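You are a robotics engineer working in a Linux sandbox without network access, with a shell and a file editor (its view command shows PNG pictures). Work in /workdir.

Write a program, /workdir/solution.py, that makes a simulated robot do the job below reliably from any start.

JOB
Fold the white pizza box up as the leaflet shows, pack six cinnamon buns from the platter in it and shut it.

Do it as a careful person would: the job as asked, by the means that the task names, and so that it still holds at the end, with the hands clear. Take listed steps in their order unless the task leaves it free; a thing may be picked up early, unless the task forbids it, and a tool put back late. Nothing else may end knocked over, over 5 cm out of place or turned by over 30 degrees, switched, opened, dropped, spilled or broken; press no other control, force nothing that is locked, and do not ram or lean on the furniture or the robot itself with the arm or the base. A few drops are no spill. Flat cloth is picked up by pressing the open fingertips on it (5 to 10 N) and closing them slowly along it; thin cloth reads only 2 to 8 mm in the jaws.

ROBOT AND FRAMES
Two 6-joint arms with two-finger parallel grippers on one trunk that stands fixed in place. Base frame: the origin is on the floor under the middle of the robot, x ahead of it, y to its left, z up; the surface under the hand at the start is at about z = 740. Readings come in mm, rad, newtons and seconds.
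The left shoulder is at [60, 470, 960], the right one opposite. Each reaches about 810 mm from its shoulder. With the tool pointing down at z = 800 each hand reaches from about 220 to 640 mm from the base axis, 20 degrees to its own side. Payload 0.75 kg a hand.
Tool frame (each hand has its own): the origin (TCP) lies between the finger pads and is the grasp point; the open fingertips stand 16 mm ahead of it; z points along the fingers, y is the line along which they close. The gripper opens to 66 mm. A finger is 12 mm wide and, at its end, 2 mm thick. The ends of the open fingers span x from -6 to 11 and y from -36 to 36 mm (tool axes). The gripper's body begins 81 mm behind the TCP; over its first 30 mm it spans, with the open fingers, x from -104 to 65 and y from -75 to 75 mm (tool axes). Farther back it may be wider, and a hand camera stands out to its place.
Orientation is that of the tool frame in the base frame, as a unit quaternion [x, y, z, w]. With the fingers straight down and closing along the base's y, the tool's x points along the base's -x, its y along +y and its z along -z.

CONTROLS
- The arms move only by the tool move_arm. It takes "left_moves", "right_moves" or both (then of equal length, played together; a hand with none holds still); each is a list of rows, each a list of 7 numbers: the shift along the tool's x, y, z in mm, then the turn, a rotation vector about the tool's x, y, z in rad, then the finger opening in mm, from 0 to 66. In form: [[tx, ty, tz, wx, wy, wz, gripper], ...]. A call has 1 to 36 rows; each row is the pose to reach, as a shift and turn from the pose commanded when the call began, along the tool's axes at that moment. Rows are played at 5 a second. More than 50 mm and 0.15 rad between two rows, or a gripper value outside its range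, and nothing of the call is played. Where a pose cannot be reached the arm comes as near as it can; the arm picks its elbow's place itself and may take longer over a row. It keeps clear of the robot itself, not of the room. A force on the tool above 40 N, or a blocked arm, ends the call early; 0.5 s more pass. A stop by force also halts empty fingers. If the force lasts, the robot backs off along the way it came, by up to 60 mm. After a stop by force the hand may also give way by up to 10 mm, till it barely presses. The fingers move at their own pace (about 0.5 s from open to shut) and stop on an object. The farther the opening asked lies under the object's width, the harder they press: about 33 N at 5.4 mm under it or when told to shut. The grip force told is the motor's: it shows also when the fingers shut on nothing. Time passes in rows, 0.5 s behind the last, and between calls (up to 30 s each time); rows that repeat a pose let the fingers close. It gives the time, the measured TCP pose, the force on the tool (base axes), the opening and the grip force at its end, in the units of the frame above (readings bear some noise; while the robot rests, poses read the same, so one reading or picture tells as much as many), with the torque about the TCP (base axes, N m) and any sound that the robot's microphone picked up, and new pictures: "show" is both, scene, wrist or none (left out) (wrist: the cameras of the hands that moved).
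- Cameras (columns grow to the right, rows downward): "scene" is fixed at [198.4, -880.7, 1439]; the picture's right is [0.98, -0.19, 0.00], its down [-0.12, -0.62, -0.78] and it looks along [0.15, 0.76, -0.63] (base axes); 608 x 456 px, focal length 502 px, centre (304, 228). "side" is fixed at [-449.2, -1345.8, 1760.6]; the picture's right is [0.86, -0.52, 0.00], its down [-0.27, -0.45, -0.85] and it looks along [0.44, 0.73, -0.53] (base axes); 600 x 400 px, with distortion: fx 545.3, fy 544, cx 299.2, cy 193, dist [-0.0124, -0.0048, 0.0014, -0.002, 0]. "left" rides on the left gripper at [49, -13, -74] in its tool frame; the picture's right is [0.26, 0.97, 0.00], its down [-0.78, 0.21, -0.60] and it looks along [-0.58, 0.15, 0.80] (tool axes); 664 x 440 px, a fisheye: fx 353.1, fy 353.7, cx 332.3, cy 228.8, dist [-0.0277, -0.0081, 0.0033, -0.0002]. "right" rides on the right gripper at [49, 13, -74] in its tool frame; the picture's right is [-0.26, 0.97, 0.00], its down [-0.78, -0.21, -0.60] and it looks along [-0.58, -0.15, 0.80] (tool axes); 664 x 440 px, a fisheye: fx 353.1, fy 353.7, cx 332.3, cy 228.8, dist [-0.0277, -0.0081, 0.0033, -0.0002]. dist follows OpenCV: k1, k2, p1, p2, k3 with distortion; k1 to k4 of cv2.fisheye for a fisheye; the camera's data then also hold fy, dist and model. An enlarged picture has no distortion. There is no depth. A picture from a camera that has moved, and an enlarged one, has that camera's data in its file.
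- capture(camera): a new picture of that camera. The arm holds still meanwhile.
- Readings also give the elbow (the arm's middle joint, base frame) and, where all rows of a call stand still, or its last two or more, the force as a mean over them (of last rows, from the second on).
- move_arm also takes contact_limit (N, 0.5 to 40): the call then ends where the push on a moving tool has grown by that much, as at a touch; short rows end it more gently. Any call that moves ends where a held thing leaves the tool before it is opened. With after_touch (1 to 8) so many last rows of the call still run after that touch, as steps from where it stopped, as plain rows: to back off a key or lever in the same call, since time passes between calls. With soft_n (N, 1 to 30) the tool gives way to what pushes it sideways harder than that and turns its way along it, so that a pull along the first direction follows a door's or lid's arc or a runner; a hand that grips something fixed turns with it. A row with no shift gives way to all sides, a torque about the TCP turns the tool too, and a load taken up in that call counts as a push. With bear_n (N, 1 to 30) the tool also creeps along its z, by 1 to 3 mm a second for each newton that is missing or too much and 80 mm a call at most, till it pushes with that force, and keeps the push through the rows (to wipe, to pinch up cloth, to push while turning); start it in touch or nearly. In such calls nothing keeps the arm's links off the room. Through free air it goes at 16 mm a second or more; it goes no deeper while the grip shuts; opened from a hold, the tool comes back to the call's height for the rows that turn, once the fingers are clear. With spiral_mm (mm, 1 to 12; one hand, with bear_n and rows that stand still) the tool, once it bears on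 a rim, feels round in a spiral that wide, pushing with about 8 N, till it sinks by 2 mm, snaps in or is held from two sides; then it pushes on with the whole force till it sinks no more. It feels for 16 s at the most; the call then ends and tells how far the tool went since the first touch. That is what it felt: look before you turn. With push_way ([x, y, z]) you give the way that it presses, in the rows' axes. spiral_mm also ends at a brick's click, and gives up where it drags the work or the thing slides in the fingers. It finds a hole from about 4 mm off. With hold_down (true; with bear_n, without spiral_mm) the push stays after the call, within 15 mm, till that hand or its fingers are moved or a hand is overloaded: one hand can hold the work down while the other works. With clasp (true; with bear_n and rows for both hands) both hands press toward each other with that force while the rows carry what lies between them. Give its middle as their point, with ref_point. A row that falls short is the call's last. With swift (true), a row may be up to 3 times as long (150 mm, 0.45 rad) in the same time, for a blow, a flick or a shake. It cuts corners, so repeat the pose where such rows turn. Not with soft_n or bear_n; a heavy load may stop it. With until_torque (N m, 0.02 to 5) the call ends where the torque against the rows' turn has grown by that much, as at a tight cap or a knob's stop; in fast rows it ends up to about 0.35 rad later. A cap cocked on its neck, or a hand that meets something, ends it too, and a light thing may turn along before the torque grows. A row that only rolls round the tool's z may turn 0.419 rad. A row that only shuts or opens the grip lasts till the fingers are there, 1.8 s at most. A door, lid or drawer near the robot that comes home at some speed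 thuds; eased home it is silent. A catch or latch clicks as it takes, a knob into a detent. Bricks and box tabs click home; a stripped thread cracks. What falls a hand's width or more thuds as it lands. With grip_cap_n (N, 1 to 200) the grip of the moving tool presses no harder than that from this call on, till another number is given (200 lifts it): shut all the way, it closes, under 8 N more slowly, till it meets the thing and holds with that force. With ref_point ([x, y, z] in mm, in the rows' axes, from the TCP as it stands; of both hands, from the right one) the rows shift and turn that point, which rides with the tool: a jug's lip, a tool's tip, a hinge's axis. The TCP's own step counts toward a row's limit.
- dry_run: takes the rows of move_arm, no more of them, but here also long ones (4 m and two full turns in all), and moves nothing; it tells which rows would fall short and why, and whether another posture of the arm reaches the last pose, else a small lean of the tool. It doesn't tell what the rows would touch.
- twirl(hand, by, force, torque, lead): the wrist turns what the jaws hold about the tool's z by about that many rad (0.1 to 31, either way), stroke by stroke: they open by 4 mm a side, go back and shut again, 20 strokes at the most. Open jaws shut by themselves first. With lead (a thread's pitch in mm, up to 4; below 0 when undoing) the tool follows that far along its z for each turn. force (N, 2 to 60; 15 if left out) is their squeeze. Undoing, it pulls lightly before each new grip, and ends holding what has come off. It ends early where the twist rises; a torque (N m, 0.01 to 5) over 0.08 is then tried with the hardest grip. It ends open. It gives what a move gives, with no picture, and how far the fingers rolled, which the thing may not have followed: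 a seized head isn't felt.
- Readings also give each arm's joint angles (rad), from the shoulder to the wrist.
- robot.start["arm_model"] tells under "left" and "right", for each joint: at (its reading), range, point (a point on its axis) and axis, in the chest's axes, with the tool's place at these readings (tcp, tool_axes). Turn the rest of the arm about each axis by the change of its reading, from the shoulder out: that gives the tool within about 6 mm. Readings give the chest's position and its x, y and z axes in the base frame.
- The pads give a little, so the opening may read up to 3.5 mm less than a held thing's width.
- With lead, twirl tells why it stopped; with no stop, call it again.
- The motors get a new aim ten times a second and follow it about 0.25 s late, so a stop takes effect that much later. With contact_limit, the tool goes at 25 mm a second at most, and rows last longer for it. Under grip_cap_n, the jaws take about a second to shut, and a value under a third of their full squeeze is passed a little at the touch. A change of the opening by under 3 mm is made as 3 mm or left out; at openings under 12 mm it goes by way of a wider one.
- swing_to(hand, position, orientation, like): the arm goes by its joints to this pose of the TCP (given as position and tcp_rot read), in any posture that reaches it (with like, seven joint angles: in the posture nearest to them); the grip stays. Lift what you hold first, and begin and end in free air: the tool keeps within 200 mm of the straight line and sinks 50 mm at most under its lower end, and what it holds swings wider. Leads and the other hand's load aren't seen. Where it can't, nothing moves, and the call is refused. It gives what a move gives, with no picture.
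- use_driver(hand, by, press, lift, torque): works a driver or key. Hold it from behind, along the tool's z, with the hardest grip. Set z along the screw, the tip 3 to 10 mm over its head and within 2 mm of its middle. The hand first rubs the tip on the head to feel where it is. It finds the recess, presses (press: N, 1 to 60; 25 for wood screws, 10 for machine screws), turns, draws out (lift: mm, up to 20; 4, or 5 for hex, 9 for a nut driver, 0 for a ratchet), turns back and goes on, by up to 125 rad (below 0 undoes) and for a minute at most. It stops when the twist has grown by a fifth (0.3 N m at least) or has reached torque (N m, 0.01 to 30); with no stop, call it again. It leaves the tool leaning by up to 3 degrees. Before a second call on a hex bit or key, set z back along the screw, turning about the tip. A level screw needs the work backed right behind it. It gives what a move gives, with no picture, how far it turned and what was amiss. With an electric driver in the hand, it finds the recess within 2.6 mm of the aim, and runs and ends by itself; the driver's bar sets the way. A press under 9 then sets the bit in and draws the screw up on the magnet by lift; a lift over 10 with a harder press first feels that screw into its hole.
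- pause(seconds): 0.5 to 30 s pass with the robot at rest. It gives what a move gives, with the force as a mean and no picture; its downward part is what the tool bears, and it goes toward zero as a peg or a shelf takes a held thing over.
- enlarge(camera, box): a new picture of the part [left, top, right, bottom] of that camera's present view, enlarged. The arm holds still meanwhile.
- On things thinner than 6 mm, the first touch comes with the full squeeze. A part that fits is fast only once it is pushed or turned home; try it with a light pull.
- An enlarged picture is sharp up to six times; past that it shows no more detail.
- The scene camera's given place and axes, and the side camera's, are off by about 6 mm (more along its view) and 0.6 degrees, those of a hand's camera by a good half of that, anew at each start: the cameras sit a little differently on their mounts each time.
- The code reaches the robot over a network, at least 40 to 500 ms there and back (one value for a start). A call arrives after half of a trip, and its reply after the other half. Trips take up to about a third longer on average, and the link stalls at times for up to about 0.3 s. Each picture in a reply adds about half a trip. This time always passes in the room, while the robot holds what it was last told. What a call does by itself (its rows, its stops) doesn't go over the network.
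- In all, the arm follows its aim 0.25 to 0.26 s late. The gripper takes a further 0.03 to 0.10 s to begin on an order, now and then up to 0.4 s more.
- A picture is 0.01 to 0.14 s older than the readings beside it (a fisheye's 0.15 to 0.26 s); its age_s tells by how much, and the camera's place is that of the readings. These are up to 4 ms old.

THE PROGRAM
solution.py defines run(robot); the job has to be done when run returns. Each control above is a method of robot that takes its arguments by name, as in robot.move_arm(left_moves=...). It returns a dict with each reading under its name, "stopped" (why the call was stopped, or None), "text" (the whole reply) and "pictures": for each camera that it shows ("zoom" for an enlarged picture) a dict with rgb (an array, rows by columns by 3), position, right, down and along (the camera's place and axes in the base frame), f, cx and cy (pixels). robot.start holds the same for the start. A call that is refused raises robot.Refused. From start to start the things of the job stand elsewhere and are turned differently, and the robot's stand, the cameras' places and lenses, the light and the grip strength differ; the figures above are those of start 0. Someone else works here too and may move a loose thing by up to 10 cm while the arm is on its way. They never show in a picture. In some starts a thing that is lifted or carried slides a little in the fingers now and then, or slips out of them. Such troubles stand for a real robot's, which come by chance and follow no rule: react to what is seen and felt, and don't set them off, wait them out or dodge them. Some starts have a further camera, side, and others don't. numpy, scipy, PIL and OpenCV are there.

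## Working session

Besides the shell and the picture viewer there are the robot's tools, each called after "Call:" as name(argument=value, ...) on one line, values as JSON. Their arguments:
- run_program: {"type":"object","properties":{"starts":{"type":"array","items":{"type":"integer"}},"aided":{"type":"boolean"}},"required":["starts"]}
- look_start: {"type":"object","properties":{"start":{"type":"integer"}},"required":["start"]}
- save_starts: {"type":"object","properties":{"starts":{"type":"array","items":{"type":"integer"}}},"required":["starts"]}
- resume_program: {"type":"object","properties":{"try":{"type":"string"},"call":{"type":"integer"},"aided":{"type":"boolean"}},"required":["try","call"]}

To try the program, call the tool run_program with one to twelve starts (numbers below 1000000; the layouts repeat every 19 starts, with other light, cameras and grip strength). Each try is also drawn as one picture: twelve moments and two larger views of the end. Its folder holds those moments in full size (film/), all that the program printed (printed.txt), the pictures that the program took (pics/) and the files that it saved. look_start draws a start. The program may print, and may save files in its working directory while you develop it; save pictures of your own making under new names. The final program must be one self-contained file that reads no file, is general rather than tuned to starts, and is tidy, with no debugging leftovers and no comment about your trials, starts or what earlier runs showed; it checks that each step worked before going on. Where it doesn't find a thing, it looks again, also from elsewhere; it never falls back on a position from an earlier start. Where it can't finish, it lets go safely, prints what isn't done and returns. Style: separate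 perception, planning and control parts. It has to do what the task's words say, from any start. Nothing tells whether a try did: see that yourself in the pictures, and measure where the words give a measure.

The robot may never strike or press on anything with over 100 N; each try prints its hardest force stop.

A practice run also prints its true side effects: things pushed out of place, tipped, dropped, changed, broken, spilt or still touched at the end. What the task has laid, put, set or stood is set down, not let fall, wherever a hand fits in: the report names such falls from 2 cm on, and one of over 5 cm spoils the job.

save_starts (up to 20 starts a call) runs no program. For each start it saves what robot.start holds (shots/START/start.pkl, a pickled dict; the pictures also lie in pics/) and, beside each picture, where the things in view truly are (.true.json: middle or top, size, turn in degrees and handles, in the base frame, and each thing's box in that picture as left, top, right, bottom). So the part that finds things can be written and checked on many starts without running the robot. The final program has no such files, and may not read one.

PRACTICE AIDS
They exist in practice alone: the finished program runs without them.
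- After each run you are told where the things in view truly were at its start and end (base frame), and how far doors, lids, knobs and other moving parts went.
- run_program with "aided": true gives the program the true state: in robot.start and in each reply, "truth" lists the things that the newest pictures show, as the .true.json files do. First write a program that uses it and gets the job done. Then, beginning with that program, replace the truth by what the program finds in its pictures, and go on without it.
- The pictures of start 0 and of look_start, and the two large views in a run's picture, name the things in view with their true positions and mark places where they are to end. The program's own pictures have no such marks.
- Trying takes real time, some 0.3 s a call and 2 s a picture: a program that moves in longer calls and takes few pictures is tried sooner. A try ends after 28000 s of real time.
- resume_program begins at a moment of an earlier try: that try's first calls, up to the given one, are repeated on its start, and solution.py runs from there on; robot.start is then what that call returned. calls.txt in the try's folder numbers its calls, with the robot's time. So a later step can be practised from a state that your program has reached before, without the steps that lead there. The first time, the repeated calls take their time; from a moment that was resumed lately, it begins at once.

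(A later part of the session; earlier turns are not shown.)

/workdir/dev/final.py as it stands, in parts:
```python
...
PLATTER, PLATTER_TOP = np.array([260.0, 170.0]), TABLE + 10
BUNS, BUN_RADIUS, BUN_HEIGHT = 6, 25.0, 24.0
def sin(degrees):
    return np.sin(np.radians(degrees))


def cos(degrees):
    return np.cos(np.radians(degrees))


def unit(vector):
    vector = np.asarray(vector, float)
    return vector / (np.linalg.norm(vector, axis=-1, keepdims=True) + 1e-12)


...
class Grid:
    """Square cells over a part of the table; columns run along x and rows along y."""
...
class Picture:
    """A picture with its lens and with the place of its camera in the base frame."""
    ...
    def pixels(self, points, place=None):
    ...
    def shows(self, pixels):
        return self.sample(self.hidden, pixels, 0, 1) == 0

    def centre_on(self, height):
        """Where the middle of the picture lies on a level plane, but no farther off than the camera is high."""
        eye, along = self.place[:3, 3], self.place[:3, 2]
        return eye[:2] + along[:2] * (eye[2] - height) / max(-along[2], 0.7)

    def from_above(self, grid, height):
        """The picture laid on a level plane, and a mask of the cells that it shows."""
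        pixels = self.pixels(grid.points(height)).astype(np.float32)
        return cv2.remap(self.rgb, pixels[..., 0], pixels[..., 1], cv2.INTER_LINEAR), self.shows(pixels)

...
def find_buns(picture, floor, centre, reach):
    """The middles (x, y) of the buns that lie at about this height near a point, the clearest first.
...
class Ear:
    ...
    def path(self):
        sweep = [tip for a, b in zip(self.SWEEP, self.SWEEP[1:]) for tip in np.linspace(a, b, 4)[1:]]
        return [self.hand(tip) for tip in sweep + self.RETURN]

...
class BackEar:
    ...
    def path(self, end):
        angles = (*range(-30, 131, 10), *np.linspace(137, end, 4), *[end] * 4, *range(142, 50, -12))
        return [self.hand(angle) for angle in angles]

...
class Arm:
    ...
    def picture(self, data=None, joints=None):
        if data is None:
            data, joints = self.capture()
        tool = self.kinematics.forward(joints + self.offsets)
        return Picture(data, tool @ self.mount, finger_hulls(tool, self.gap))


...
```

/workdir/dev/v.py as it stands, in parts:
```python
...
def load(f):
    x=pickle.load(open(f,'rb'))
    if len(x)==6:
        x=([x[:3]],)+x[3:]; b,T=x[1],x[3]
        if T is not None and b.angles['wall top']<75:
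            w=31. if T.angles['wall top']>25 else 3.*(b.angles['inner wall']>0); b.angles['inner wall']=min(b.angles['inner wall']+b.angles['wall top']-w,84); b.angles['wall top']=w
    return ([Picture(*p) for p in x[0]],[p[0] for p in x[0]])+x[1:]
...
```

```bash
cd /workdir; cat dev/G; sed -n '/== wings/,$p' runs/110_start204/log.txt | cut -c1-220 | head -100
```

```text
#!/bin/bash
# dev/G RUN_START STAGE [tail]: the log of one stage
d=$(ls -d /workdir/runs/$(printf %03d ${1%_*})_start${1#*_})
awk -v s="== $2" '$0==s{p=1;next} /^== /{p=0} p' $d/log.txt | sed -E 's/fw (89|90) //; s/iw 9[0-9] //; s/[lr]fe (89|90) //g; s/ wt 8[0-9]( |$)/ /; s/[lr]s (89|90) ?//g; s/wt [89][0-9]\/8[0-9]//; s/iw [89][0-9]\/9[0-9]//; s/ 741 / /; s/ t0\]/]/; s/ z-?0\.[0-9] a-?0\.[0-9],-?0\.[0-9]//' | grep -v '^ *[~^]*$' | grep -v '^  File\|^    [a-z]' | tail -n ${3:-60} | cut -c1-${4:-140}
== wings
look 616 r t1011 [299 -140 1] d0,-1,-0 z0.7 a0.0,0.1 
   down e-0.2,0.1,0.8 F23 h1.1,4.0
   top tilt 28 g 29 llw 6
look 629 r t1037 [298 -140 1] d0,-0,-0 z1.1 a0.0,0.1 rbe 90/86 llw 7/6
   down e-0.9,0.3,0.4 F22 h1.0,3.8
   top tilt 51 g 41 llw 62
look 647 r t1071 [296 -139 -1] d0,-1,1 z1.1 a0.0,0.1 rbe 91/86 llw 30/30
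   down e1.5,-0.8,0.4 F20 h2.0,3.7
   top tilt 41 g 3 llw 125
look 664 r t1098 [289 -138 -2] d0,-1,0 z1.1 a0.1,0.1 rbe 90/86 llw 66/66
   down e1.7,1.0,0.5 F20 h1.8,3.6
  . 671 r t1114 F-5,0,10 g 6.4 25.2 stopped in row 16 (right hand): the held thing left the tool; the commanded pose is now the measured  [290 -138 742 -2 t0] lbe 89 llw 155 ls 89 rbe 86
   top tilt 42 g 10 llw 163
look 678 r t1123 [286 -139 -2] d1,-0,-0 z1.0 a0.1,0.1 rbe 90/86 llw 90/90
drag [139.1 -52.8]
slide right side [ 420. -198.] 0
look 701 r t1157 [421 -198 0] d1,0,0 z1.0 a0.0,0.1 
   down e0.4,-0.4,0.8 F21 h4.1,1.0
   top tilt 54 g 42 rlw 58
look 718 r t1188 [421 -198 0] d1,0,0 z1.3 a0.0,0.1 rlw 25/26
   down e2.8,-0.3,-0.1 F18 h3.7,0.9
   top tilt 54 g 23 rlw 113
look 736 r t1216 [422 -197 0] d1,-1,0 z1.0 a0.0,0.1 rlw 58/58
   down e0.9,-0.2,0.4 F27 h3.7,1.3
   top tilt 42 g 9 rlw 163
look 749 r t1237 [422 -197 0] d1,-1,0 z1.5 a0.0,0.1 rlw 86/86
CKPT wings call 750 t1240 real 321 [422 -197 742 0 t0] lbe 89 llw 90 rbe 86 rlw 86
== flap
look 754 r t1245 [422 -197 0] d1,-1,0 z1.5 a0.1,0.1 
   down e-0.6,0.8,-0.0 F21 h0.7,3.5
   top tilt 54 g 42 lf 57
look 772 r t1277 [422 -196 0] d0,1,0 z1.2 a0.1,0.1 lf 22/24 lbe 93/89
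   down e0.1,0.7,-0.0 F24 h1.1,3.6
   top tilt 54 g 35 lf 95
look 790 r t1306 [421 -194 0] d1,0,0 z1.1 a0.0,0.1 lf 46/48 lbe 92/89
CKPT flap call 791 t1309 real 94 [421 -194 742 0 t0] lbe 89 lf 48 llw 90 rbe 86 rlw 86
== lid
drag [-103.9   97.7]
slide left side [318. -96.] 0
  raised r t1372 e0,-0,-0 F1,0,-4 g 36.3 0.0 [319 -95 742 1 t0] fw 90 iw 98 lf 43 lfe 90 ls 89 rfe 90 rs 89 wt 82
look 833 r t1381 [316 -89 1] d-1,1,-0 z0.4 a-0.0,-0.0 wt 86/82 bw 24/24
CKPT lid call 834 t1387 real 104 [316 -89 741 1 t0] bw 24 lf 43 llw 90 rbe 86 rlw 86 wt 82
== pack
packed
  bun gone [242.2 158.7 750. ]
packed
  bun gone [241.1 158.7 750. ]
packed
  bun gone [241.1 158.6 750. ]
packed
  bun gone [241.4 158.7 750. ]
packed
  bun gone [241.8 159.2 750. ]
packed
  bun gone [241.6 159.  750. ]
packed
  bun gone [241.5 158.2 750. ]
packed
  bun gone [242.  158.9 750. ]
packed
  bun gone [242.2 158.9 750. ]
packed
  bun gone [241.8 158.2 750. ]
packed
  bun gone [241.5 158.8 750. ]
packed
  bun gone [241.6 158.3 750. ]
packed
  bun gone [241.3 158.6 750. ]
packed
  bun gone [242.  158.8 750. ]
packed
  bun gone [241.7 158.7 750. ]
packed
  bun gone [241.9 159.  750. ]
packed
  bun gone [241.7 158.6 750. ]
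packed
  bun gone [242.2 158.1 750. ]
    J.persist(J.steps()[k][1])
    ~~~~~~~~~^^^^^^^^^^^^^^^^^
  File "/workdir/dev/final.py", line 1868, in persist
    return step()
  File "/workdir/dev/final.py", line 2242, in pack
    raise Failed("the buns would not go into the box")
final.Failed: the buns would not go into the box

   zoom [316 -89 741 1 t0] fw 90 iw 98 lf 43 lfe 90 rfe 90 rs 89 wt 82
```

```bash
cd /workdir && cat dev/vb.py; ls runs/110_start204/buns*.pkl | head -20; sed -n '/^def find_buns/,/^def merge_buns/p' src/b_perception.py; sed -n 835,860p runs/110_start204/calls.txt | cut -c1-200
```

```text
import sys,pickle,glob; sys.path.insert(0,'/workdir/dev')
from final import *
from PIL import Image
run=glob.glob('/workdir/runs/%s_*'%sys.argv[1])[0]; ims=[]
for n in sys.argv[2:]:
    data,place,fingers,T=pickle.load(open('%s/buns%s.pkl'%(run,n),'rb')); p=Picture(data,place,fingers); im=np.array(data['rgb']).copy()
    im[p.hidden>0]=im[p.hidden>0]*0.6+np.array([0,0,90])
    for t in T: cv2.circle(im,tuple(np.int32(p.pixels(t[:3]+[0,0,10]))),3,(0,255,0),-1)
    ims.append(im)
while len(ims)%2: ims.append(ims[0]*0)
Image.fromarray(np.vstack([np.hstack(ims[k:k+2]) for k in range(0,len(ims),2)])).save('/tmp/m.png')
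runs/110_start204/buns046.pkl
runs/110_start204/buns050.pkl
runs/110_start204/buns1004.pkl
runs/110_start204/buns1007.pkl
runs/110_start204/buns1009.pkl
runs/110_start204/buns1012.pkl
runs/110_start204/buns1018.pkl
runs/110_start204/buns1021.pkl
runs/110_start204/buns1023.pkl
runs/110_start204/buns1026.pkl
runs/110_start204/buns1032.pkl
runs/110_start204/buns1036.pkl
runs/110_start204/buns1038.pkl
runs/110_start204/buns1041.pkl
runs/110_start204/buns1047.pkl
runs/110_start204/buns1050.pkl
runs/110_start204/buns1052.pkl
runs/110_start204/buns1055.pkl
runs/110_start204/buns1061.pkl
runs/110_start204/buns1064.pkl
def find_buns(picture, floor, centre, reach):
    """The middles (x, y) of the buns that lie at about this height near a point, the clearest first.

    A bun shows as an orange patch whose edges, those of its spiral too, run round one point.
    """
    grid = Grid((centre[0] - reach, centre[0] + reach), (centre[1] - reach, centre[1] + reach), 1.0)
    offsets = Grid((-30, 31), (-30, 31), 1.0).xy @ [1, 1j]
    radius, around = abs(offsets), (offsets / np.maximum(abs(offsets), 1)) ** 2

    def roundness(height, inner, outer):
        rgb, shown = picture.from_above(grid, floor + height)
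        slope_y, slope_x = np.gradient(np.log(rgb + 8), axis=(0, 1))
        slope = slope_x + 1j * slope_y
        edges = np.sum(slope ** 2, -1) / (np.sum(abs(slope) ** 2, -1) + 0.04 ** 2) * shown
        ring = (radius > inner) & (radius < outer)
        orange = np.float32(shown & (rgb[..., 0] > 1.25 * rgb[..., 1]) & (rgb[..., 1] > 1.1 * rgb[..., 2]))
        return (sum(cv2.filter2D(part(edges), -1, part(around) * ring / ring.sum()) for part in (np.real, np.imag)),
                cv2.blur(orange, (30, 30)))

    spiral, orange = roundness(BUN_HEIGHT - 1, 5, 20)
    outline = roundness(BUN_HEIGHT / 2, BUN_RADIUS - 3, BUN_RADIUS + 2)[0]
    score, found = gaussian_filter(spiral + outline, 1.5) * (orange > 0.5), []
    while score.max() > 0.6:
        found.append(grid.xy.reshape(-1, 2)[score.argmax()])
        score[np.linalg.norm(grid.xy - found[-1], axis=-1) < 1.6 * BUN_RADIUS] = 0
    return np.reshape(found, (-1, 2))


def merge_buns(known, seen):
835 1388.1 s move_arm
836 1390.3 s move_arm
837 1391.4 s move_arm
838 1394.5 s move_arm
839 1394.7 s capture
840 1396.4 s move_arm
841 1398.2 s move_arm
842 1398.4 s capture
843 1401.1 s move_arm
844 1403.0 s move_arm
845 1403.1 s capture
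846 1404.6 s move_arm
847 1408.7 s move_arm
848 1408.8 s capture
849 1410.5 s move_arm
850 1411.5 s move_arm
851 1411.7 s capture
852 1413.3 s move_arm
853 1417.6 s move_arm
854 1417.7 s capture
855 1419.3 s move_arm
856 1421.2 s move_arm
857 1421.4 s capture
858 1424.2 s move_arm
859 1426.1 s move_arm
860 1426.2 s capture
```

```bash
cd /workdir && ls runs/110_start204/buns8[0-6]*.pkl; sed -i "s#glob.glob('/workdir/runs/%s_\*'%sys.argv\[1\])\[0\]#'/workdir/runs/%03d_start%s'%(int(sys.argv[1].split('_')[0]),sys.argv[1].split('_')[1])#" dev/vb.py; python3 dev/vb.py 110_204 842 845 848 851
```

```text
runs/110_start204/buns839.pkl
runs/110_start204/buns845.pkl
runs/110_start204/buns848.pkl
runs/110_start204/buns851.pkl
runs/110_start204/buns854.pkl
runs/110_start204/buns860.pkl
runs/110_start204/buns864.pkl
runs/110_start204/buns866.pkl
runs/110_start204/buns869.pklTraceback (most recent call last):
  File "/workdir/dev/vb.py", line 6, in <module>
    data,place,fingers,T=pickle.load(open('%s/buns%s.pkl'%(run,n),'rb')); p=Picture(data,place,fingers); im=np.array(data['rgb']).copy()
                                     ~~~~^^^^^^^^^^^^^^^^^^^^^^^^^^^^^^
FileNotFoundError: [Errno 2] No such file or directory: '/workdir/runs/110_start204/buns842.pkl'
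```

View /tmp/m.png

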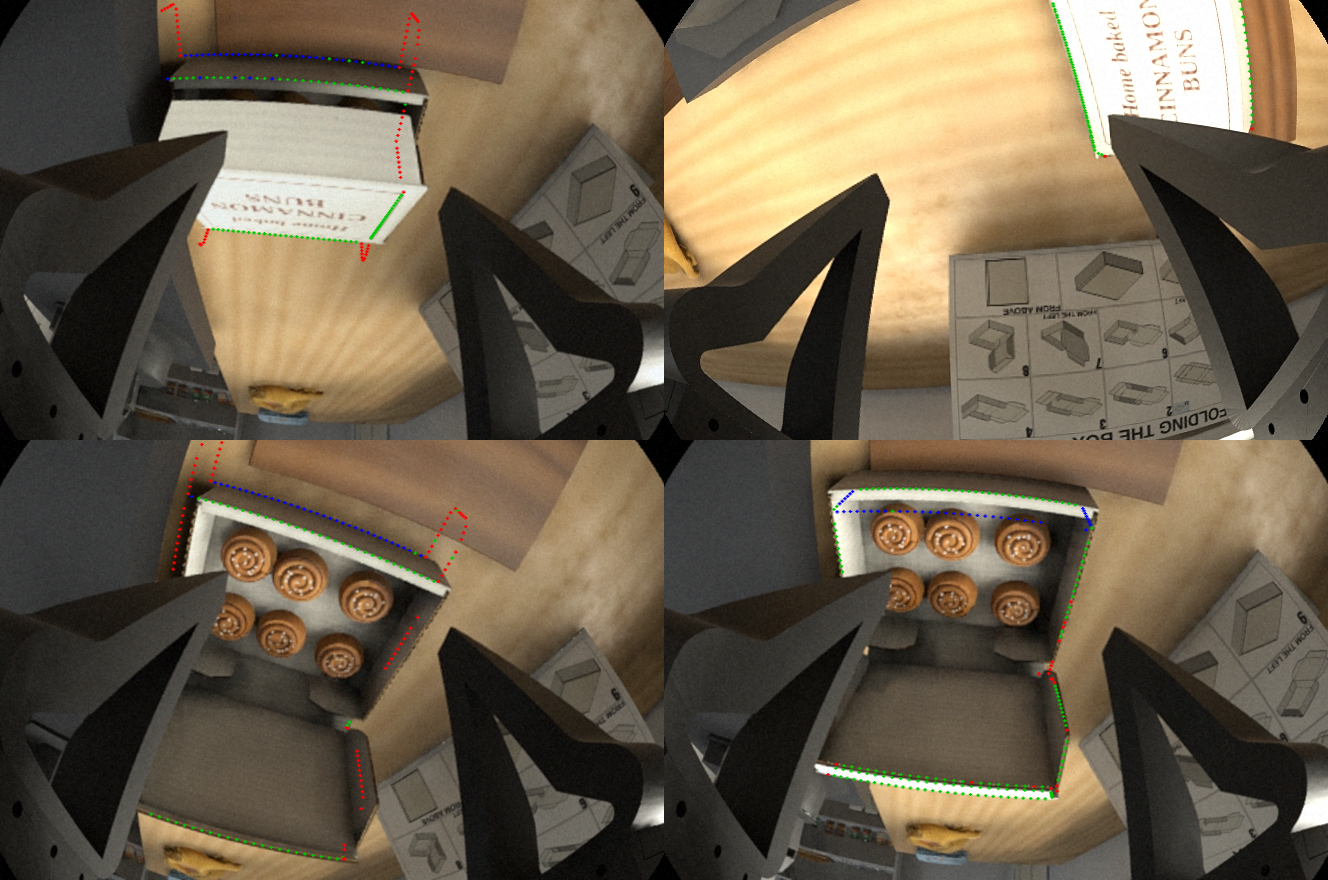

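```bash
cd /workdir && python3 dev/vb.py 110_204 845 848 851 866
```

```text
(no output)
```

View /tmp/m.png

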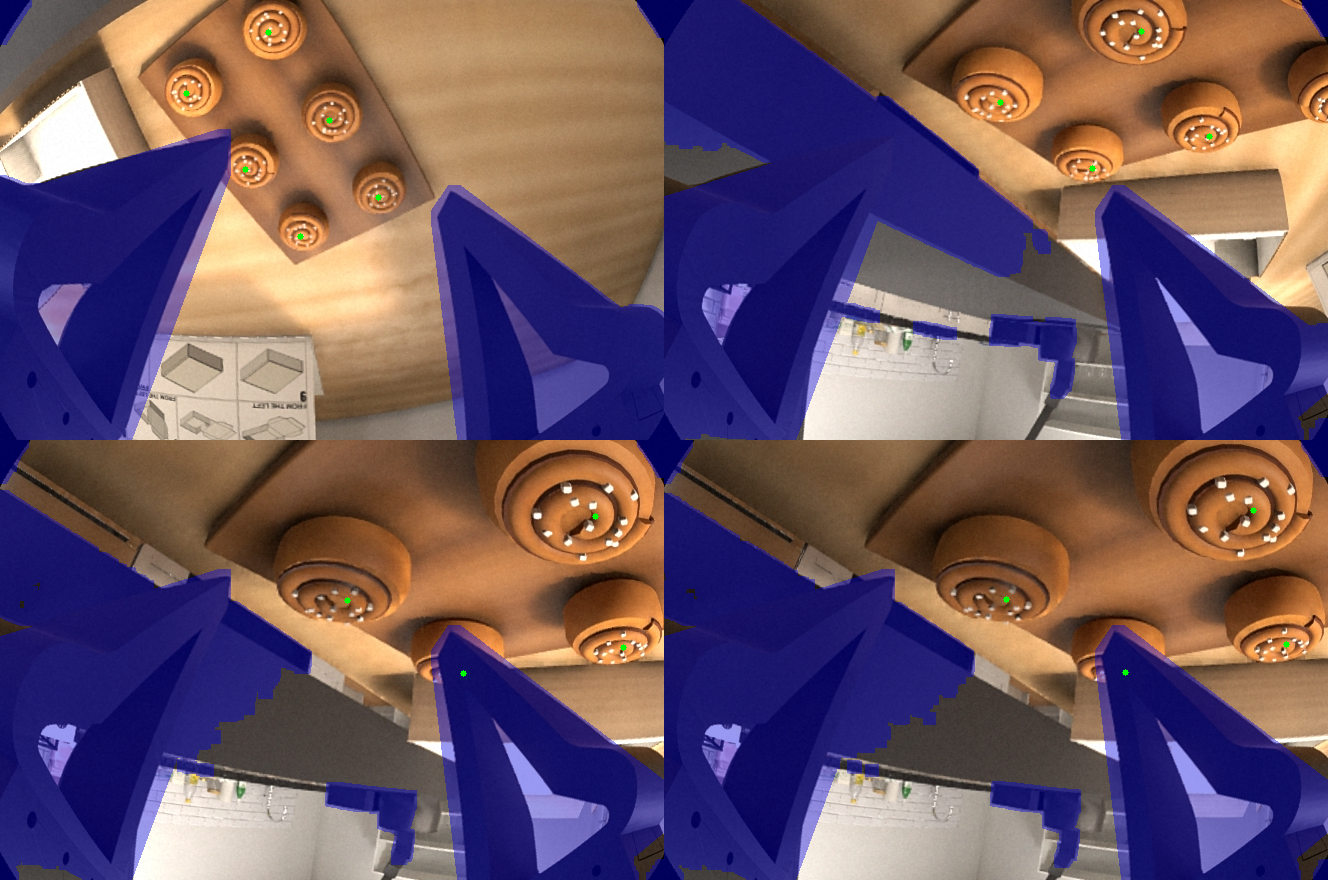

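```bash
cd /workdir && cat dev/t_bun.py; cat > /tmp/b1.py <<'E'
import sys,pickle,glob; sys.path.insert(0,'/workdir/dev')
from final import *
def parts(picture,floor,centre,reach=60):
    grid = Grid((centre[0] - reach, centre[0] + reach), (centre[1] - reach, centre[1] + reach), 1.0)
    offsets = Grid((-30, 31), (-30, 31), 1.0).xy @ [1, 1j]
    radius, around = abs(offsets), (offsets / np.maximum(abs(offsets), 1)) ** 2
    def roundness(height, inner, outer):
        rgb, shown = picture.from_above(grid, floor + height)
        slope_y, slope_x = np.gradient(np.log(rgb + 8), axis=(0, 1))
        slope = slope_x + 1j * slope_y
        edges = np.sum(slope ** 2, -1) / (np.sum(abs(slope) ** 2, -1) + 0.04 ** 2) * shown
        ring = (radius > inner) & (radius < outer)
        orange = np.float32(shown & (rgb[..., 0] > 1.25 * rgb[..., 1]) & (rgb[..., 1] > 1.1 * rgb[..., 2]))
        return (sum(cv2.filter2D(part(edges), -1, part(around) * ring / ring.sum()) for part in (np.real, np.imag)),cv2.blur(orange, (30, 30)),rgb)
    s,o,rgb=roundness(BUN_HEIGHT-1,5,20); u=roundness(BUN_HEIGHT / 2, BUN_RADIUS - 3, BUN_RADIUS + 2)[0]
    return grid,gaussian_filter(s,1.5),gaussian_filter(u,1.5),o,rgb
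if __name__=='__main__':
  for n in (845,848,851,866):
    data,place,fingers,T=pickle.load(open('/workdir/runs/110_start204/buns%d.pkl'%n,'rb')); p=Picture(data,place,fingers)
    g,s,u,o,rgb=parts(p,PLATTER_TOP,(242,157)); near=np.linalg.norm(g.xy-(242,157),axis=-1)<20; k=np.unravel_index(((s+u)*near).argmax(),s.shape)
    print(n,g.xy[k],s[k],u[k],o[k],rgb[k[0]-12:k[0]+12,k[1]-12:k[1]+12].mean((0,1)),'centre',p.centre_on(PLATTER_TOP),find_buns(p,PLATTER_TOP,p.centre_on(PLATTER_TOP),280).tolist())
E
python3 /tmp/b1.py; grep -n "def centre_on" -A8 src/b_perception.py; grep -n "def platter_holds" -A6 src/*.py
```

```text
import sys,pickle,glob; sys.path.insert(0,'/workdir/dev')
from final import *
np.set_printoptions(suppress=True,precision=1,linewidth=200)
A=[];B=[];meta=[]
for f in sorted(glob.glob('/workdir/runs/%s_*/buns*.pkl'%sys.argv[1])):
    data,place,fingers,T=pickle.load(open(f,'rb')); p=Picture(data,place,fingers)
    for floor in (750,743):
        TT=T[abs(T[:,2]-12-floor)<3]
        if not len(TT): continue
        for b in find_buns(p,floor,p.centre_on(floor),280):
            d=b-TT[:,:2]; k=np.linalg.norm(d,axis=1).argmin()
            if np.linalg.norm(d[k])>20: continue
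            ring=TT[k,:3]+[[25*cos(a),25*sin(a),0] for a in range(0,360,30)]
            vis=p.shows(p.pixels(ring)).mean(); s=(TT[k,:2]-place[:2,3])/(place[2,3]-TT[k,2])
            meta.append([*s,*d[k],vis,floor])
m=np.array(meta); g=m[m[:,4]==1]
A=np.vstack([np.c_[np.ones(len(g)),np.zeros(len(g)),g[:,0]],np.c_[np.zeros(len(g)),np.ones(len(g)),g[:,1]]]); B=np.r_[g[:,2],g[:,3]]
x=np.linalg.lstsq(A,B,rcond=None)[0]; print(len(g),len(m),x,(A@x-B).std())
r=np.linalg.norm(m[:,2:4]-x[:2]-x[2]*m[:,:2],axis=1)
for lo,hi in ((0,.5),(.5,.7),(.7,.9),(.9,1.1)):
    k=(m[:,4]>=lo)&(m[:,4]<hi); print(lo,k.sum(),r[k].mean() if k.any() else '',r[k].max() if k.any() else '')
845 [242. 159.] 0.5536205 0.64568853 0.94222224 [213.17072 142.09769  82.67755] centre [443.21367122 151.72921406] [[242.2136712233667, 158.72921406336067], [322.2136712233667, 183.72921406336067], [265.2136712233667, 78.72921406336067], [403.2136712233667, 206.72921406336067], [429.2136712233667, 125.72921406336067], [345.2136712233667, 104.72921406336067]]
848 [240. 159.] 0.44017676 0.32180566 0.93222225 [212.9376  141.14725  82.81002] centre [225.12702164 118.67528027] [[320.1270216426377, 180.67528026969865], [240.12702164263774, 159.67528026969865], [344.1270216426377, 101.67528026969865]]
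851 [239. 160.] 0.37302527 0.11921058 0.92333335 [140.55733   93.359436  59.891975] centre [238.47390481 154.58478913] [[320.4739048130865, 180.58478913147707]]
866 [242. 165.] 0.30618918 0.18603253 0.95 [118.67892  75.22775  45.84068] centre [239.53860891 153.2428185 ] [[319.5386089072566, 180.24281850379845]]
57:    def centre_on(self, height):
58-        """Where the middle of the picture lies on a level plane, but no farther off than the camera is high."""
59-        eye, along = self.place[:3, 3], self.place[:3, 2]
60-        return eye[:2] + along[:2] * (eye[2] - height) / max(-along[2], 0.7)
61-
62-    def from_above(self, grid, height):
63-        """The picture laid on a level plane, and a mask of the cells that it shows."""
64-        pixels = self.pixels(grid.points(height)).astype(np.float32)
65-        return cv2.remap(self.rgb, pixels[..., 0], pixels[..., 1], cv2.INTER_LINEAR), self.shows(pixels)
src/b_perception.py:384:def platter_holds(platter, xy):
src/b_perception.py-385-    return np.all(abs((xy - platter[:2, 3]) @ platter[:2, :2]) < PLATTER / 2, -1)
src/b_perception.py-386-
src/b_perception.py-387-
src/b_perception.py-388-def find_platter(picture):
src/b_perception.py-389-    """The frame of the platter, a brown rectangle that is darker than the table all round; None if not seen."""
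src/b_perception.py-390-    rgb, shown = picture.from_above(WORK_AREA, PLATTER_TOP)
```

```bash
cd /workdir && ls runs/*/buns*.pkl | wc -l; grep -n "BUN_RADIUS, \|BUN_HEIGHT =\|^BUN" src/*.py | head; cat > dev/t_bun2.py <<'E'
import sys,pickle,glob; sys.path.insert(0,'/workdir/dev')
from final import *
np.set_printoptions(suppress=True,precision=2,linewidth=200)
offsets = Grid((-30, 31), (-30, 31), 1.0).xy @ [1, 1j]
radius, way = abs(offsets), offsets / np.maximum(abs(offsets), 1)
def edges_at(picture,grid,z):
    rgb, shown = picture.from_above(grid, z)
    slope_y, slope_x = np.gradient(np.log(rgb + 8), axis=(0, 1))
    slope = slope_x + 1j * slope_y
    return np.sum(slope ** 2, -1) / (np.sum(abs(slope) ** 2, -1) + 0.04 ** 2) * shown
def rnd(edges,near,inner,outer,side):
    ring = (radius > inner) & (radius < outer)
    def f(w): return sum(cv2.filter2D(part(edges), -1, part(way**2) * w*ring / ring.sum()) for part in (np.real, np.imag))
    return f(1)+(side*(near.real*f(way.real)+near.imag*f(way.imag)) if side else 0)
rows=[]
files=sorted(glob.glob('/workdir/runs/110_*/buns*.pkl'))[::2]
for f in files:
    data,place,fingers,T=pickle.load(open(f,'rb')); p=Picture(data,place,fingers)
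    for t in T:
        ring=t[:3]+[[25*cos(a),25*sin(a),h] for a in range(0,360,30) for h in (-12,12)]
        if t[2]<760 or t[2]>764 or p.shows(p.pixels(ring)).mean()<1: continue
        floor=750; ang=np.degrees(np.arctan2(np.linalg.norm(t[:2]-place[:2,3]),place[2,3]-t[2])); dist=np.linalg.norm(t[:3]-place[:3,3])
        if ang<30 and np.random.rand()>.2: continue
        g=Grid((t[0]-48,t[0]+48),(t[1]-48,t[1]+48),1.); near=(place[:2,3]-g.xy)@[1,1j]; near/=np.maximum(abs(near),1)
        ok=np.linalg.norm(g.xy-t[:2],axis=-1)<16
        sp=rnd(edges_at(p,g,floor+BUN_HEIGHT-1),near,5,20,0)
        def best(s):
            s=gaussian_filter(s,1.5)*ok; return [s.max(),*(g.xy.reshape(-1,2)[s.argmax()]-t[:2])]
        r={'f':f,'ang':ang,'dist':dist,'to':unit(t[:2]-place[:2,3]),'sp':best(sp),'old':best(sp+rnd(edges_at(p,g,floor+12),near,22,27,0))}
        for h in (0,3,6):
            e=edges_at(p,g,floor+h)
            for R in (23,25,27): r['b',h,R]=best(rnd(e,near,R-2.5,R+2.5,1)+sp)
        for h in (14,17,20):
            e=edges_at(p,g,floor+h)
            for R in (23,25,27): r['t',h,R]=best(rnd(e,near,R-2.5,R+2.5,-1)+sp)
        rows.append(r)
pickle.dump(rows,open('/tmp/rows.pkl','wb'))
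for lo,hi in ((0,30),(30,45),(45,55),(55,75)):
    R=[r for r in rows if lo<=r['ang']<hi]; print(lo,hi,len(R))
    for k in R[0]:
        if k in ('f','ang','dist','to'): continue
        a=np.array([r[k] for r in R]); to=np.array([r['to'] for r in R]); al=(a[:,1:]*to).sum(1); ac=a[:,1]*to[:,1]-a[:,2]*to[:,0]
        print('  ',k,np.percentile(a[:,0],[2,10,50]),'along %.1f±%.1f across %.1f±%.1f'%(al.mean(),al.std(),ac.mean(),ac.std()))
E
time python3 dev/t_bun2.py
```

```text
1822
src/a_geometry.py:31:BUNS, BUN_RADIUS, BUN_HEIGHT = 6, 25.0, 24.0
src/d_control.py:576:BUN_GRIP = 3.0
src/e_job.py:7:BUN_VIEWS = ((-30, 300), (-75, 280), (-110, 330), (0, 420))     # yaws and heights; the fingers hide some of each view
0 30 17
   sp [0.49 0.5  0.53] along -0.8±3.2 across -0.4±2.5
   old [1.05 1.06 1.13] along -0.4±3.3 across -0.8±2.3
   ('b', 0, 23) [1.   1.02 1.11] along 0.5±3.1 across -0.9±2.3
   ('b', 0, 25) [1.03 1.08 1.11] along 0.3±2.8 across -1.0±2.0
   ('b', 0, 27) [1.   1.04 1.09] along -0.8±3.5 across -1.1±2.2
   ('b', 3, 23) [1.01 1.02 1.14] along 0.6±3.4 across -0.8±2.2
   ('b', 3, 25) [1.03 1.08 1.12] along -0.1±2.8 across -0.9±2.1
   ('b', 3, 27) [0.99 1.03 1.08] along -0.4±3.4 across -1.1±2.1
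   ('b', 6, 23) [1.03 1.04 1.16] along 2.3±3.6 across -0.8±2.4
   ('b', 6, 25) [1.03 1.08 1.11] along -0.4±3.0 across -0.9±2.0
   ('b', 6, 27) [0.98 1.02 1.06] along -0.6±3.4 across -1.0±2.0
   ('t', 14, 23) [1.1  1.11 1.17] along -0.2±3.3 across -1.1±2.3
   ('t', 14, 25) [1.06 1.07 1.11] along -1.8±3.1 across -0.8±2.3
   ('t', 14, 27) [0.96 0.99 1.01] along -3.6±3.1 across -0.5±2.1
   ('t', 17, 23) [1.09 1.1  1.16] along -1.1±3.0 across -1.1±2.3
   ('t', 17, 25) [1.03 1.05 1.08] along -2.8±3.1 across -0.7±2.2
   ('t', 17, 27) [0.92 0.95 0.98] along -4.8±3.0 across -0.3±2.2
   ('t', 20, 23) [1.08 1.09 1.14] along -2.2±3.0 across -0.9±2.2
   ('t', 20, 25) [1.   1.01 1.05] along -4.2±2.8 across -0.6±2.1
   ('t', 20, 27) [0.88 0.9  0.94] along -5.9±3.0 across -0.3±2.2
30 45 206
   sp [0.39 0.42 0.48] along 0.0±3.0 across -0.4±3.2
   old [0.82 0.85 0.94] along 1.7±3.7 across -0.7±3.2
   ('b', 0, 23) [0.8  0.9  0.99] along -0.9±3.2 across -0.9±3.1
   ('b', 0, 25) [0.87 0.93 1.03] along 0.6±2.9 across -1.1±3.0
   ('b', 0, 27) [0.87 0.9  1.01] along 0.7±3.6 across -1.5±2.9
   ('b', 3, 23) [0.8  0.89 0.98] along -2.0±3.1 across -0.9±3.1
   ('b', 3, 25) [0.88 0.94 1.04] along -0.3±2.9 across -1.0±2.9
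   ('b', 3, 27) [0.88 0.91 1.02] along 0.8±2.9 across -1.3±2.8
   ('b', 6, 23) [0.82 0.88 0.96] along -2.7±3.8 across -0.7±3.2
   ('b', 6, 25) [0.87 0.94 1.04] along -1.4±2.9 across -1.0±3.0
   ('b', 6, 27) [0.9  0.92 1.02] along -0.1±2.8 across -1.2±2.8
   ('t', 14, 23) [0.83 0.9  1.01] along 2.2±3.5 across -0.6±3.1
   ('t', 14, 25) [0.85 0.89 0.99] along 0.6±3.5 across -0.8±3.1
   ('t', 14, 27) [0.81 0.84 0.92] along -1.0±3.6 across -0.9±3.0
   ('t', 17, 23) [0.88 0.92 1.03] along 0.3±3.4 across -0.7±3.1
   ('t', 17, 25) [0.84 0.88 0.97] along -1.4±3.5 across -0.9±3.0
   ('t', 17, 27) [0.77 0.8  0.87] along -3.2±3.6 across -0.9±2.9
   ('t', 20, 23) [0.87 0.9  1.  ] along -1.7±3.3 across -0.7±3.0
   ('t', 20, 25) [0.81 0.84 0.9 ] along -3.7±3.4 across -0.8±3.0
   ('t', 20, 27) [0.71 0.74 0.79] along -5.1±3.5 across -1.0±3.2
45 55 107
   sp [0.16 0.21 0.34] along -2.0±4.0 across 2.3±4.5
   old [0.38 0.47 0.71] along 2.1±4.9 across 1.1±3.6
   ('b', 0, 23) [0.44 0.51 0.73] along 0.4±4.0 across 1.4±3.2
   ('b', 0, 25) [0.45 0.51 0.72] along 2.2±4.0 across 0.8±3.1
   ('b', 0, 27) [0.45 0.49 0.68] along 3.6±4.3 across 0.5±3.1
   ('b', 3, 23) [0.46 0.54 0.76] along -1.4±4.3 across 1.6±3.3
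   ('b', 3, 25) [0.49 0.56 0.78] along 0.1±3.7 across 0.9±3.1
   ('b', 3, 27) [0.48 0.54 0.75] along 1.4±3.7 across 0.7±3.1
   ('b', 6, 23) [0.48 0.55 0.76] along -3.0±4.8 across 1.9±3.4
   ('b', 6, 25) [0.49 0.58 0.81] along -1.9±3.7 across 1.1±3.1
   ('b', 6, 27) [0.5  0.58 0.8 ] along -0.7±3.6 across 0.7±3.0
   ('t', 14, 23) [0.3  0.38 0.75] along 4.0±4.3 across 1.0±3.7
   ('t', 14, 25) [0.29 0.38 0.78] along 2.5±3.7 across 1.1±4.0
   ('t', 14, 27) [0.28 0.37 0.75] along 1.1±3.5 across 1.2±4.0
   ('t', 17, 23) [0.33 0.41 0.82] along 1.7±3.4 across 1.2±4.0
   ('t', 17, 25) [0.32 0.41 0.8 ] along -0.0±3.2 across 1.2±3.9
   ('t', 17, 27) [0.32 0.39 0.73] along -1.5±3.0 across 1.3±4.2
   ('t', 20, 23) [0.36 0.43 0.84] along -1.3±3.0 across 1.0±4.0
   ('t', 20, 25) [0.35 0.42 0.78] along -3.0±3.1 across 1.2±4.0
   ('t', 20, 27) [0.33 0.4  0.68] along -4.7±3.3 across 1.5±4.2
55 75 53
   sp [0.12 0.17 0.38] along -2.3±4.4 across 3.5±4.2
   old [0.33 0.36 0.49] along -2.7±7.0 across 2.7±3.7
   ('b', 0, 23) [0.44 0.51 0.92] along -0.8±4.0 across 3.2±3.7
   ('b', 0, 25) [0.45 0.52 0.91] along 0.4±4.0 across 2.9±3.6
   ('b', 0, 27) [0.45 0.52 0.85] along 1.9±4.3 across 2.8±3.4
   ('b', 3, 23) [0.45 0.52 0.92] along -3.3±4.1 across 3.2±3.7
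   ('b', 3, 25) [0.47 0.55 0.93] along -1.7±3.8 across 2.9±3.7
   ('b', 3, 27) [0.45 0.54 0.91] along -0.6±4.3 across 3.0±3.5
   ('b', 6, 23) [0.47 0.5  0.88] along -6.2±3.4 across 2.9±3.6
   ('b', 6, 25) [0.45 0.55 0.91] along -4.2±3.6 across 2.8±3.5
   ('b', 6, 27) [0.44 0.53 0.9 ] along -2.6±3.8 across 2.8±3.2
   ('t', 14, 23) [0.2  0.25 0.46] along 2.9±5.5 across 2.6±4.2
   ('t', 14, 25) [0.22 0.25 0.49] along 1.2±5.0 across 2.5±4.8
   ('t', 14, 27) [0.19 0.28 0.5 ] along -0.1±4.9 across 2.6±5.3
   ('t', 17, 23) [0.21 0.28 0.57] along 0.8±5.1 across 2.3±4.9
   ('t', 17, 25) [0.21 0.28 0.57] along 0.0±4.6 across 2.3±5.1
   ('t', 17, 27) [0.2  0.26 0.54] along -1.2±4.2 across 3.0±4.7
   ('t', 20, 23) [0.22 0.27 0.65] along -1.9±3.9 across 2.2±4.5
   ('t', 20, 25) [0.21 0.28 0.6 ] along -3.1±3.4 across 2.5±4.5
   ('t', 20, 27) [0.21 0.25 0.55] along -4.3±3.3 across 2.2±3.9
real	0m47.421s
user	0m47.018s
sys	0m0.399s
```

```bash
cd /workdir && cat > dev/H <<'E'
#!/bin/bash
# dev/H RUN_START: the shut log
d=$(ls -d /workdir/runs/$(printf %03d ${1%_*})_start${1#*_})
awk '/^-- go|^== shut/{p=1} p' $d/log.txt | sed -E 's/fw (89|90) //; s/iw (9[0-9]|100) //; s/[lr][fb]e (89|90) //g; s/ wt [78][0-9]( |$)/ /; s/[lr]s (89|90) ?//g; s/wt [789][0-9]\/[78][0-9]//; s/iw [89][0-9]\/9[0-9]//; s/ 741 / /; s/ t0\]/]/; s/ z-?0\.[0-9] a-?0\.[0-9],-?0\.[0-9]//; s/ t0$//; s/^ +lead/ /; s/[lr]lw (8[5-9]|9[0-4]) ?//g; s/ l t[0-9]+ e[-0-9,]+ F[-0-9,]+ g [0-9.]+ [0-9.]+//' | grep -v '^ *[~^]*$' | grep -v '^  File\|^    [a-zJ]\|swing_over\|bend_flap' | sed -n "${2:-1},${3:-200}p" | cut -c1-150
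E
chmod +x dev/H; dev/H 110_213; dev/H 110_205
```

```text
== shut
look 990 l t1657 [319 -92 2] d1,-2,-0 
look 993 r t1662 [319 -92 2] d2,-1,-0 
-- go None [319 -92 2] lf 43 
  1006 to 118,175 L 111,173 111,173 R -44,87 -92,47 F1,-6 y-88 yaw1 bw 90 l 56 lf 43
  backstop uvh 1,-87,47 r t1688 e1,-0,1 F-3,-8,4 g 62.5 1.6 [319 -92 2] bw 90 l 56 lf 43 lfe 91 rfe 91 
  1007 to 74,152 L 67,153 35,182 R -45,87 -93,47 F8,2 y-87 yaw1 bw 90 l 56 lf 43
  1008 to 72,126 L 66,126 34,155 R -45,87 -93,47 F11,5 y-87 yaw1 bw 90 l 59 lf 77
  1009 to 72,100 L 65,102 32,132 R -45,87 -93,47 F-0,6 y-87 yaw1 bw 89 l 59 lf 104
  1010 to 72,82 L 66,85 42,106 R -45,87 -93,47 F2,6 y-87 yaw1 bw 89 l 70 lf 111
  1011 to 72,66 L 66,66 42,88 R -45,87 -93,47 F2,6 y-87 yaw1 bw 89 l 77 lf 116
  1012 to 74,66 L 70,65 39,76 R -45,87 -93,47 F17,4 y-87 yaw1 bw 88 l 82 lf 114
  1013 to 46,77 L 90,57 35,77 R -46,87 -94,47 F-13,-3 y-86 yaw1 bw 89 l 82 lf 94
  tuck True [317 -86 1] bw 89 l 82 lf 94 
  1014 to 48,67 L 95,46 40,66 R -47,87 -95,47 F-0,4 y-85 yaw1 bw 89 l 87 lf 92
  1015 to 50,62 L 95,42 41,62 R -47,87 -95,47 F-4,5 y-85 yaw1 bw 89 l 88 lf 91
  1018 to 50,58 L 96,36 41,56 R -70,193 -117,153 F-2,5 y-85 yaw1 bw 89 l 91 lf 89
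  press_home None [317 -85 1] l 91 lf 89 
is_shut True 91+82 [317 -85 1] bw 89 l 91 lf 89 
CKPT shut call 1026 t1727 real 112 [317 -85 1] bw 89 l 91 lf 89 
== end
RETIRE
CKPT end call 1033 t1737 real 8 [317 -85 1] l 91 lf 89 
== shut
look 960 l t1447 [315 -102 5] d3,-2,-0  
look 963 r t1451 [315 -102 5] d3,-1,-0  
-- go press [315 -102 5] lf 42 
  976 to 118,175 L 110,176 110,176 R -45,87 -93,47 F-0,-6 y-98 yaw4 bw 90 l 55 lf 42
  977 to 48,90 L 104,70 47,90 R -44,87 -91,47 F7,8 y-99 yaw4 bw 86 l 80 lf 24
  978 to 48,67 L 111,42 53,61 R -42,87 -89,47 F7,7 y-101 yaw4 bw 88 l 91 lf 4
  979 to 50,62 L 110,41 52,61 R -42,87 -89,47 F6,12 y-101 yaw4 bw 87 l 91 lf 5
  982 to 50,58 L 110,40 56,60 R -55,195 -103,155 F-1,9 y-108 yaw4 bw 88 l 91 lf 4
  983 to 50,58 L 110,40 55,60 R -55,195 -103,155 F-0,10 y-108 yaw4 bw 88 l 91 lf 4
  984 to 50,58 L 110,40 55,60 R -55,195 -103,155 F0,13 y-108 yaw4 bw 88 l 91 lf 3
  985 to 50,58 L 110,39 55,60 R -55,195 -103,155 F4,14 y-108 yaw4 bw 88 l 91 lf -4
  press_home None [319 -108 4] l 86 lf 10 
  buns 992 t1503 5/6 0,-9 3,-11
is_shut False 22+0 [319 -108 4] l 54 lf 14 
likeliest 1002 d4,-4 52/49 49/54 55/14
look 1004 r t1521 [319 -108 4] d4,-3,-0  l 50/54 lf 53/14
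-- go None [319 -108 4] lf 14 
  1022 to 118,175 L 109,175 109,175 R -52,87 -95,50 F1,-6 y-102 yaw4 bw 84 l 60 lf 14
  backstop uvh 1,-86,50 r t1562 e1,-0,3 F-6,-6,2 g 56.7 0.4 [319 -108 4] bw 90 l 60 lf 14 
  1023 to 74,152 L 66,152 33,182 R -53,87 -96,50 F9,2 y-101 yaw3 bw 83 l 63 lf 27
  1025 to 72,126 L 61,125 29,154 R -53,87 -96,50 F8,3 y-101 yaw3 bw 85 l 71 lf 25
  1026 to 72,100 L 65,99 32,128 R -50,87 -93,50 F6,6 y-104 yaw3 bw 86 l 79 lf 23
  1027 to 72,82 L 65,82 42,103 R -49,87 -92,50 F-0,3 y-105 yaw3 bw 88 l 84 lf 23
  1028 to 72,66 L 64,65 41,86 R -49,87 -92,50 F-2,4 y-105 yaw3 bw 88 l 89 lf 23
  1029 to 74,66 L 64,67 36,78 R -49,87 -92,50 F12,2 y-105 yaw3 bw 89 l 87 lf 19
  1030 to 46,77 L 80,62 26,82 R -58,87 -101,50 F-12,0 y-96 yaw2 bw 90 l 88 lf 15
  tuck True [321 -96 2] bw 90 l 88 lf 15 
  1031 to 48,67 L 80,61 26,82 R -58,87 -101,50 F-1,19 y-96 yaw2 bw 89 l 89 lf 11
  press_home None [321 -96 2] bw 89 l 89 lf 11 
   LOST 1037
   LOST 1041
is_shut False 51+50 [321 -96 2] l 54 lf 15 
likeliest 1047 d5,-1 48/49 53/54 45/15
look 1049 r t1608 [321 -96 2] d4,-1,-0 z-1.5 a0.0,0.1 lf 38/15 rbe 91/87
-- go None [321 -96 2] lf 15 
  1067 to 118,175 L 112,177 112,177 R -49,82 -93,45 F0,-6 y-91 yaw2 bw 88 l 61 lf 15
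  backstop uvh 1,-87,47 r t1651 e0,0,0 F-4,-7,4 g 56.7 2.8 [321 -95 742 2] bw 90 l 61 lf 15 
  1068 to 74,152 L 66,153 34,183 R -49,82 -93,45 F7,1 y-91 yaw2 bw 88 l 61 lf 15
  1070 to 72,126 L 65,126 33,155 R -49,82 -92,45 F7,2 y-91 yaw2 bw 88 l 68 lf 16
  1071 to 72,100 L 63,101 31,130 R -49,82 -92,45 F-1,4 y-91 yaw2 bw 87 l 78 lf 16
  1072 to 72,82 L 63,83 40,104 R -49,82 -92,45 F-2,3 y-91 yaw2 bw 88 l 83 lf 16
  1073 to 72,66 L 63,67 39,89 R -49,82 -92,45 F-1,5 y-91 yaw2 bw 89 l 88 lf 16
  1074 to 74,66 L 63,68 33,80 R -49,82 -92,45 F11,2 y-91 yaw2 bw 90 l 87 lf 16
  1075 to 46,77 L 89,60 35,80 R -50,82 -94,45 F-12,-2 y-90 yaw2 bw 90 l 88 lf 17
  tuck True [321 -90 2] bw 90 l 88 lf 17 
  1076 to 48,67 L 91,56 37,77 R -50,82 -94,45 F5,14 y-90 yaw2 bw 91 l 87 lf 32
  1077 to 50,62 L 90,56 37,77 R -50,82 -93,45 F3,18 y-90 yaw2 bw 91 l 86 lf 36
  1080 to 50,58 L 91,55 37,77 R -72,195 -114,159 F1,22 y-92 yaw2 bw 91 l 86 lf 38
  1081 to 50,58 L 91,56 38,77 R -72,195 -114,159 F7,22 y-92 yaw2 bw 91 l 86 lf 38
  1082 to 50,58 L 91,56 38,77 R -72,195 -114,159 F11,24 y-92 yaw2 bw 91 l 86 lf 38
  1083 to 50,58 L 91,55 38,77 R -72,195 -114,159 F0,29 y-92 yaw2 bw 91 l 86 lf 38
  press_home None [322 -92 2] l 87 lf 27 
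  buns 1090 t1688 5/6 3,-8 2,-9
is_shut False 49+52 [321 -91 1] l 54 lf 23 
likeliest 1100 d5,-3 51/50 54/54 23/23
-- go None [321 -91 1] lf 23 
  1119 to 118,175 L 113,177 113,177 R -47,84 -91,47 F1,-6 y-88 yaw1 bw 88 l 61 lf 23
  backstop uvh 1,-87,47 r t1747 e1,0,1 F-3,-6,4 g 57.0 1.8 [321 -91 1] bw 90 l 61 lf 23 
  1120 to 74,152 L 69,154 36,183 R -47,84 -91,47 F9,1 y-88 yaw1 bw 88 l 61 lf 23
  1122 to 72,126 L 66,125 34,154 R -47,84 -91,47 F9,2 y-88 yaw1 bw 88 l 68 lf 23
  1123 to 72,100 L 65,100 33,129 R -47,84 -91,47 F2,3 y-88 yaw1 bw 88 l 77 lf 23
  1124 to 72,82 L 64,83 40,105 R -47,84 -91,47 F-2,5 y-88 yaw1 bw 89 l 82 lf 23
  1125 to 72,66 L 64,66 40,88 R -47,84 -91,47 F-1,4 y-88 yaw1 bw 89 l 88 lf 23
  1126 to 74,66 L 64,68 34,79 R -47,84 -91,47 F10,3 y-88 yaw1 bw 90 l 86 lf 21
  1127 to 46,77 L 90,59 36,79 R -48,84 -92,47 F-12,-2 y-87 yaw1 bw 90 l 88 lf 18
  tuck True [321 -87 1] bw 90 l 88 lf 18 
  1128 to 48,67 L 92,56 38,76 R -48,84 -92,47 F4,14 y-87 yaw1 bw 91 l 87 lf 32
  1129 to 50,62 L 91,56 37,77 R -48,84 -92,47 F1,20 y-87 yaw1 bw 91 l 86 lf 34
  1132 to 50,58 L 91,55 38,77 R -73,195 -116,158 F6,22 y-88 yaw1 bw 91 l 86 lf 39
  1133 to 50,58 L 91,55 38,77 R -73,195 -116,158 F8,25 y-88 yaw1 bw 91 l 86 lf 39
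  1134 to 50,58 L 91,55 38,76 R -73,195 -116,158 F11,25 y-88 yaw1 bw 91 l 86 lf 39
  1135 to 50,58 L 91,55 38,76 R -73,195 -116,158 F6,30 y-88 yaw1 bw 91 l 86 lf 40
  press_home None [321 -88 1] l 87 lf 27 
  buns 1142 t1783 5/6 3,-9 2,-9
is_shut False 51+53 [321 -87 1] l 54 lf 23 
likeliest 1152 d4,-3 51/50 54/54 23/23
-- go None [321 -87 1] lf 23 
  1172 to 118,175 L 113,175 113,175 R -48,84 -91,48 F-0,-6 y-84 yaw1 bw 89 l 60 lf 23
  backstop uvh 1,-86,47 r t1841 e1,-1,1 F-7,-10,7 g 56.7 1.6 [322 -87 1] bw 90 l 60 lf 23 
  1173 to 74,152 L 69,152 36,182 R -48,84 -91,48 F9,1 y-84 yaw1 bw 89 l 60 lf 23
  1174 to 72,126 L 67,124 34,154 R -48,84 -91,48 F8,4 y-84 yaw2 bw 89 l 67 lf 23
  1175 to 72,100 L 65,100 33,129 R -48,84 -91,48 F2,4 y-84 yaw2 bw 89 l 76 lf 23
  1176 to 72,82 L 63,84 39,105 R -49,84 -92,48 F-2,4 y-83 yaw2 bw 90 l 80 lf 23
  1177 to 72,66 L 62,68 39,89 R -49,84 -92,48 F-1,4 y-83 yaw2 bw 90 l 86 lf 23
  1178 to 74,66 L 64,68 34,79 R -49,84 -92,48 F12,2 y-83 yaw2 bw 90 l 86 lf 23
  1179 to 46,77 L 92,58 37,78 R -49,84 -92,48 F-11,-2 y-83 yaw2 bw 90 l 87 lf 20
  tuck True [321 -83 2] bw 90 l 87 lf 20 
  1180 to 48,67 L 94,54 40,75 R -49,84 -92,48 F1,14 y-83 yaw2 bw 90 l 87 lf 32
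  1181 to 50,62 L 94,54 40,75 R -49,84 -92,48 F4,16 y-83 yaw2 bw 90 l 86 lf 34
  1184 to 50,58 L 94,54 39,75 R -71,194 -114,157 F6,22 y-83 yaw2 bw 91 l 86 lf 37
  1185 to 50,58 L 93,53 39,74 R -71,194 -114,157 F3,25 y-83 yaw2 bw 91 l 86 lf 41
  1186 to 50,58 L 93,53 39,74 R -71,194 -114,157 F9,25 y-83 yaw2 bw 91 l 86 lf 41
  1187 to 50,58 L 93,53 40,74 R -71,194 -114,157 F5,28 y-83 yaw2 bw 91 l 85 lf 41
  press_home None [322 -84 1] l 87 lf 27 
  buns 1194 t1877 5/6 3,-8 2,-8
is_shut False 51+53 [322 -84 1] l 54 lf 23 
final.Failed: the lid would not stay shut
   zoom [322 -84 1] l 54 lf 23 
```

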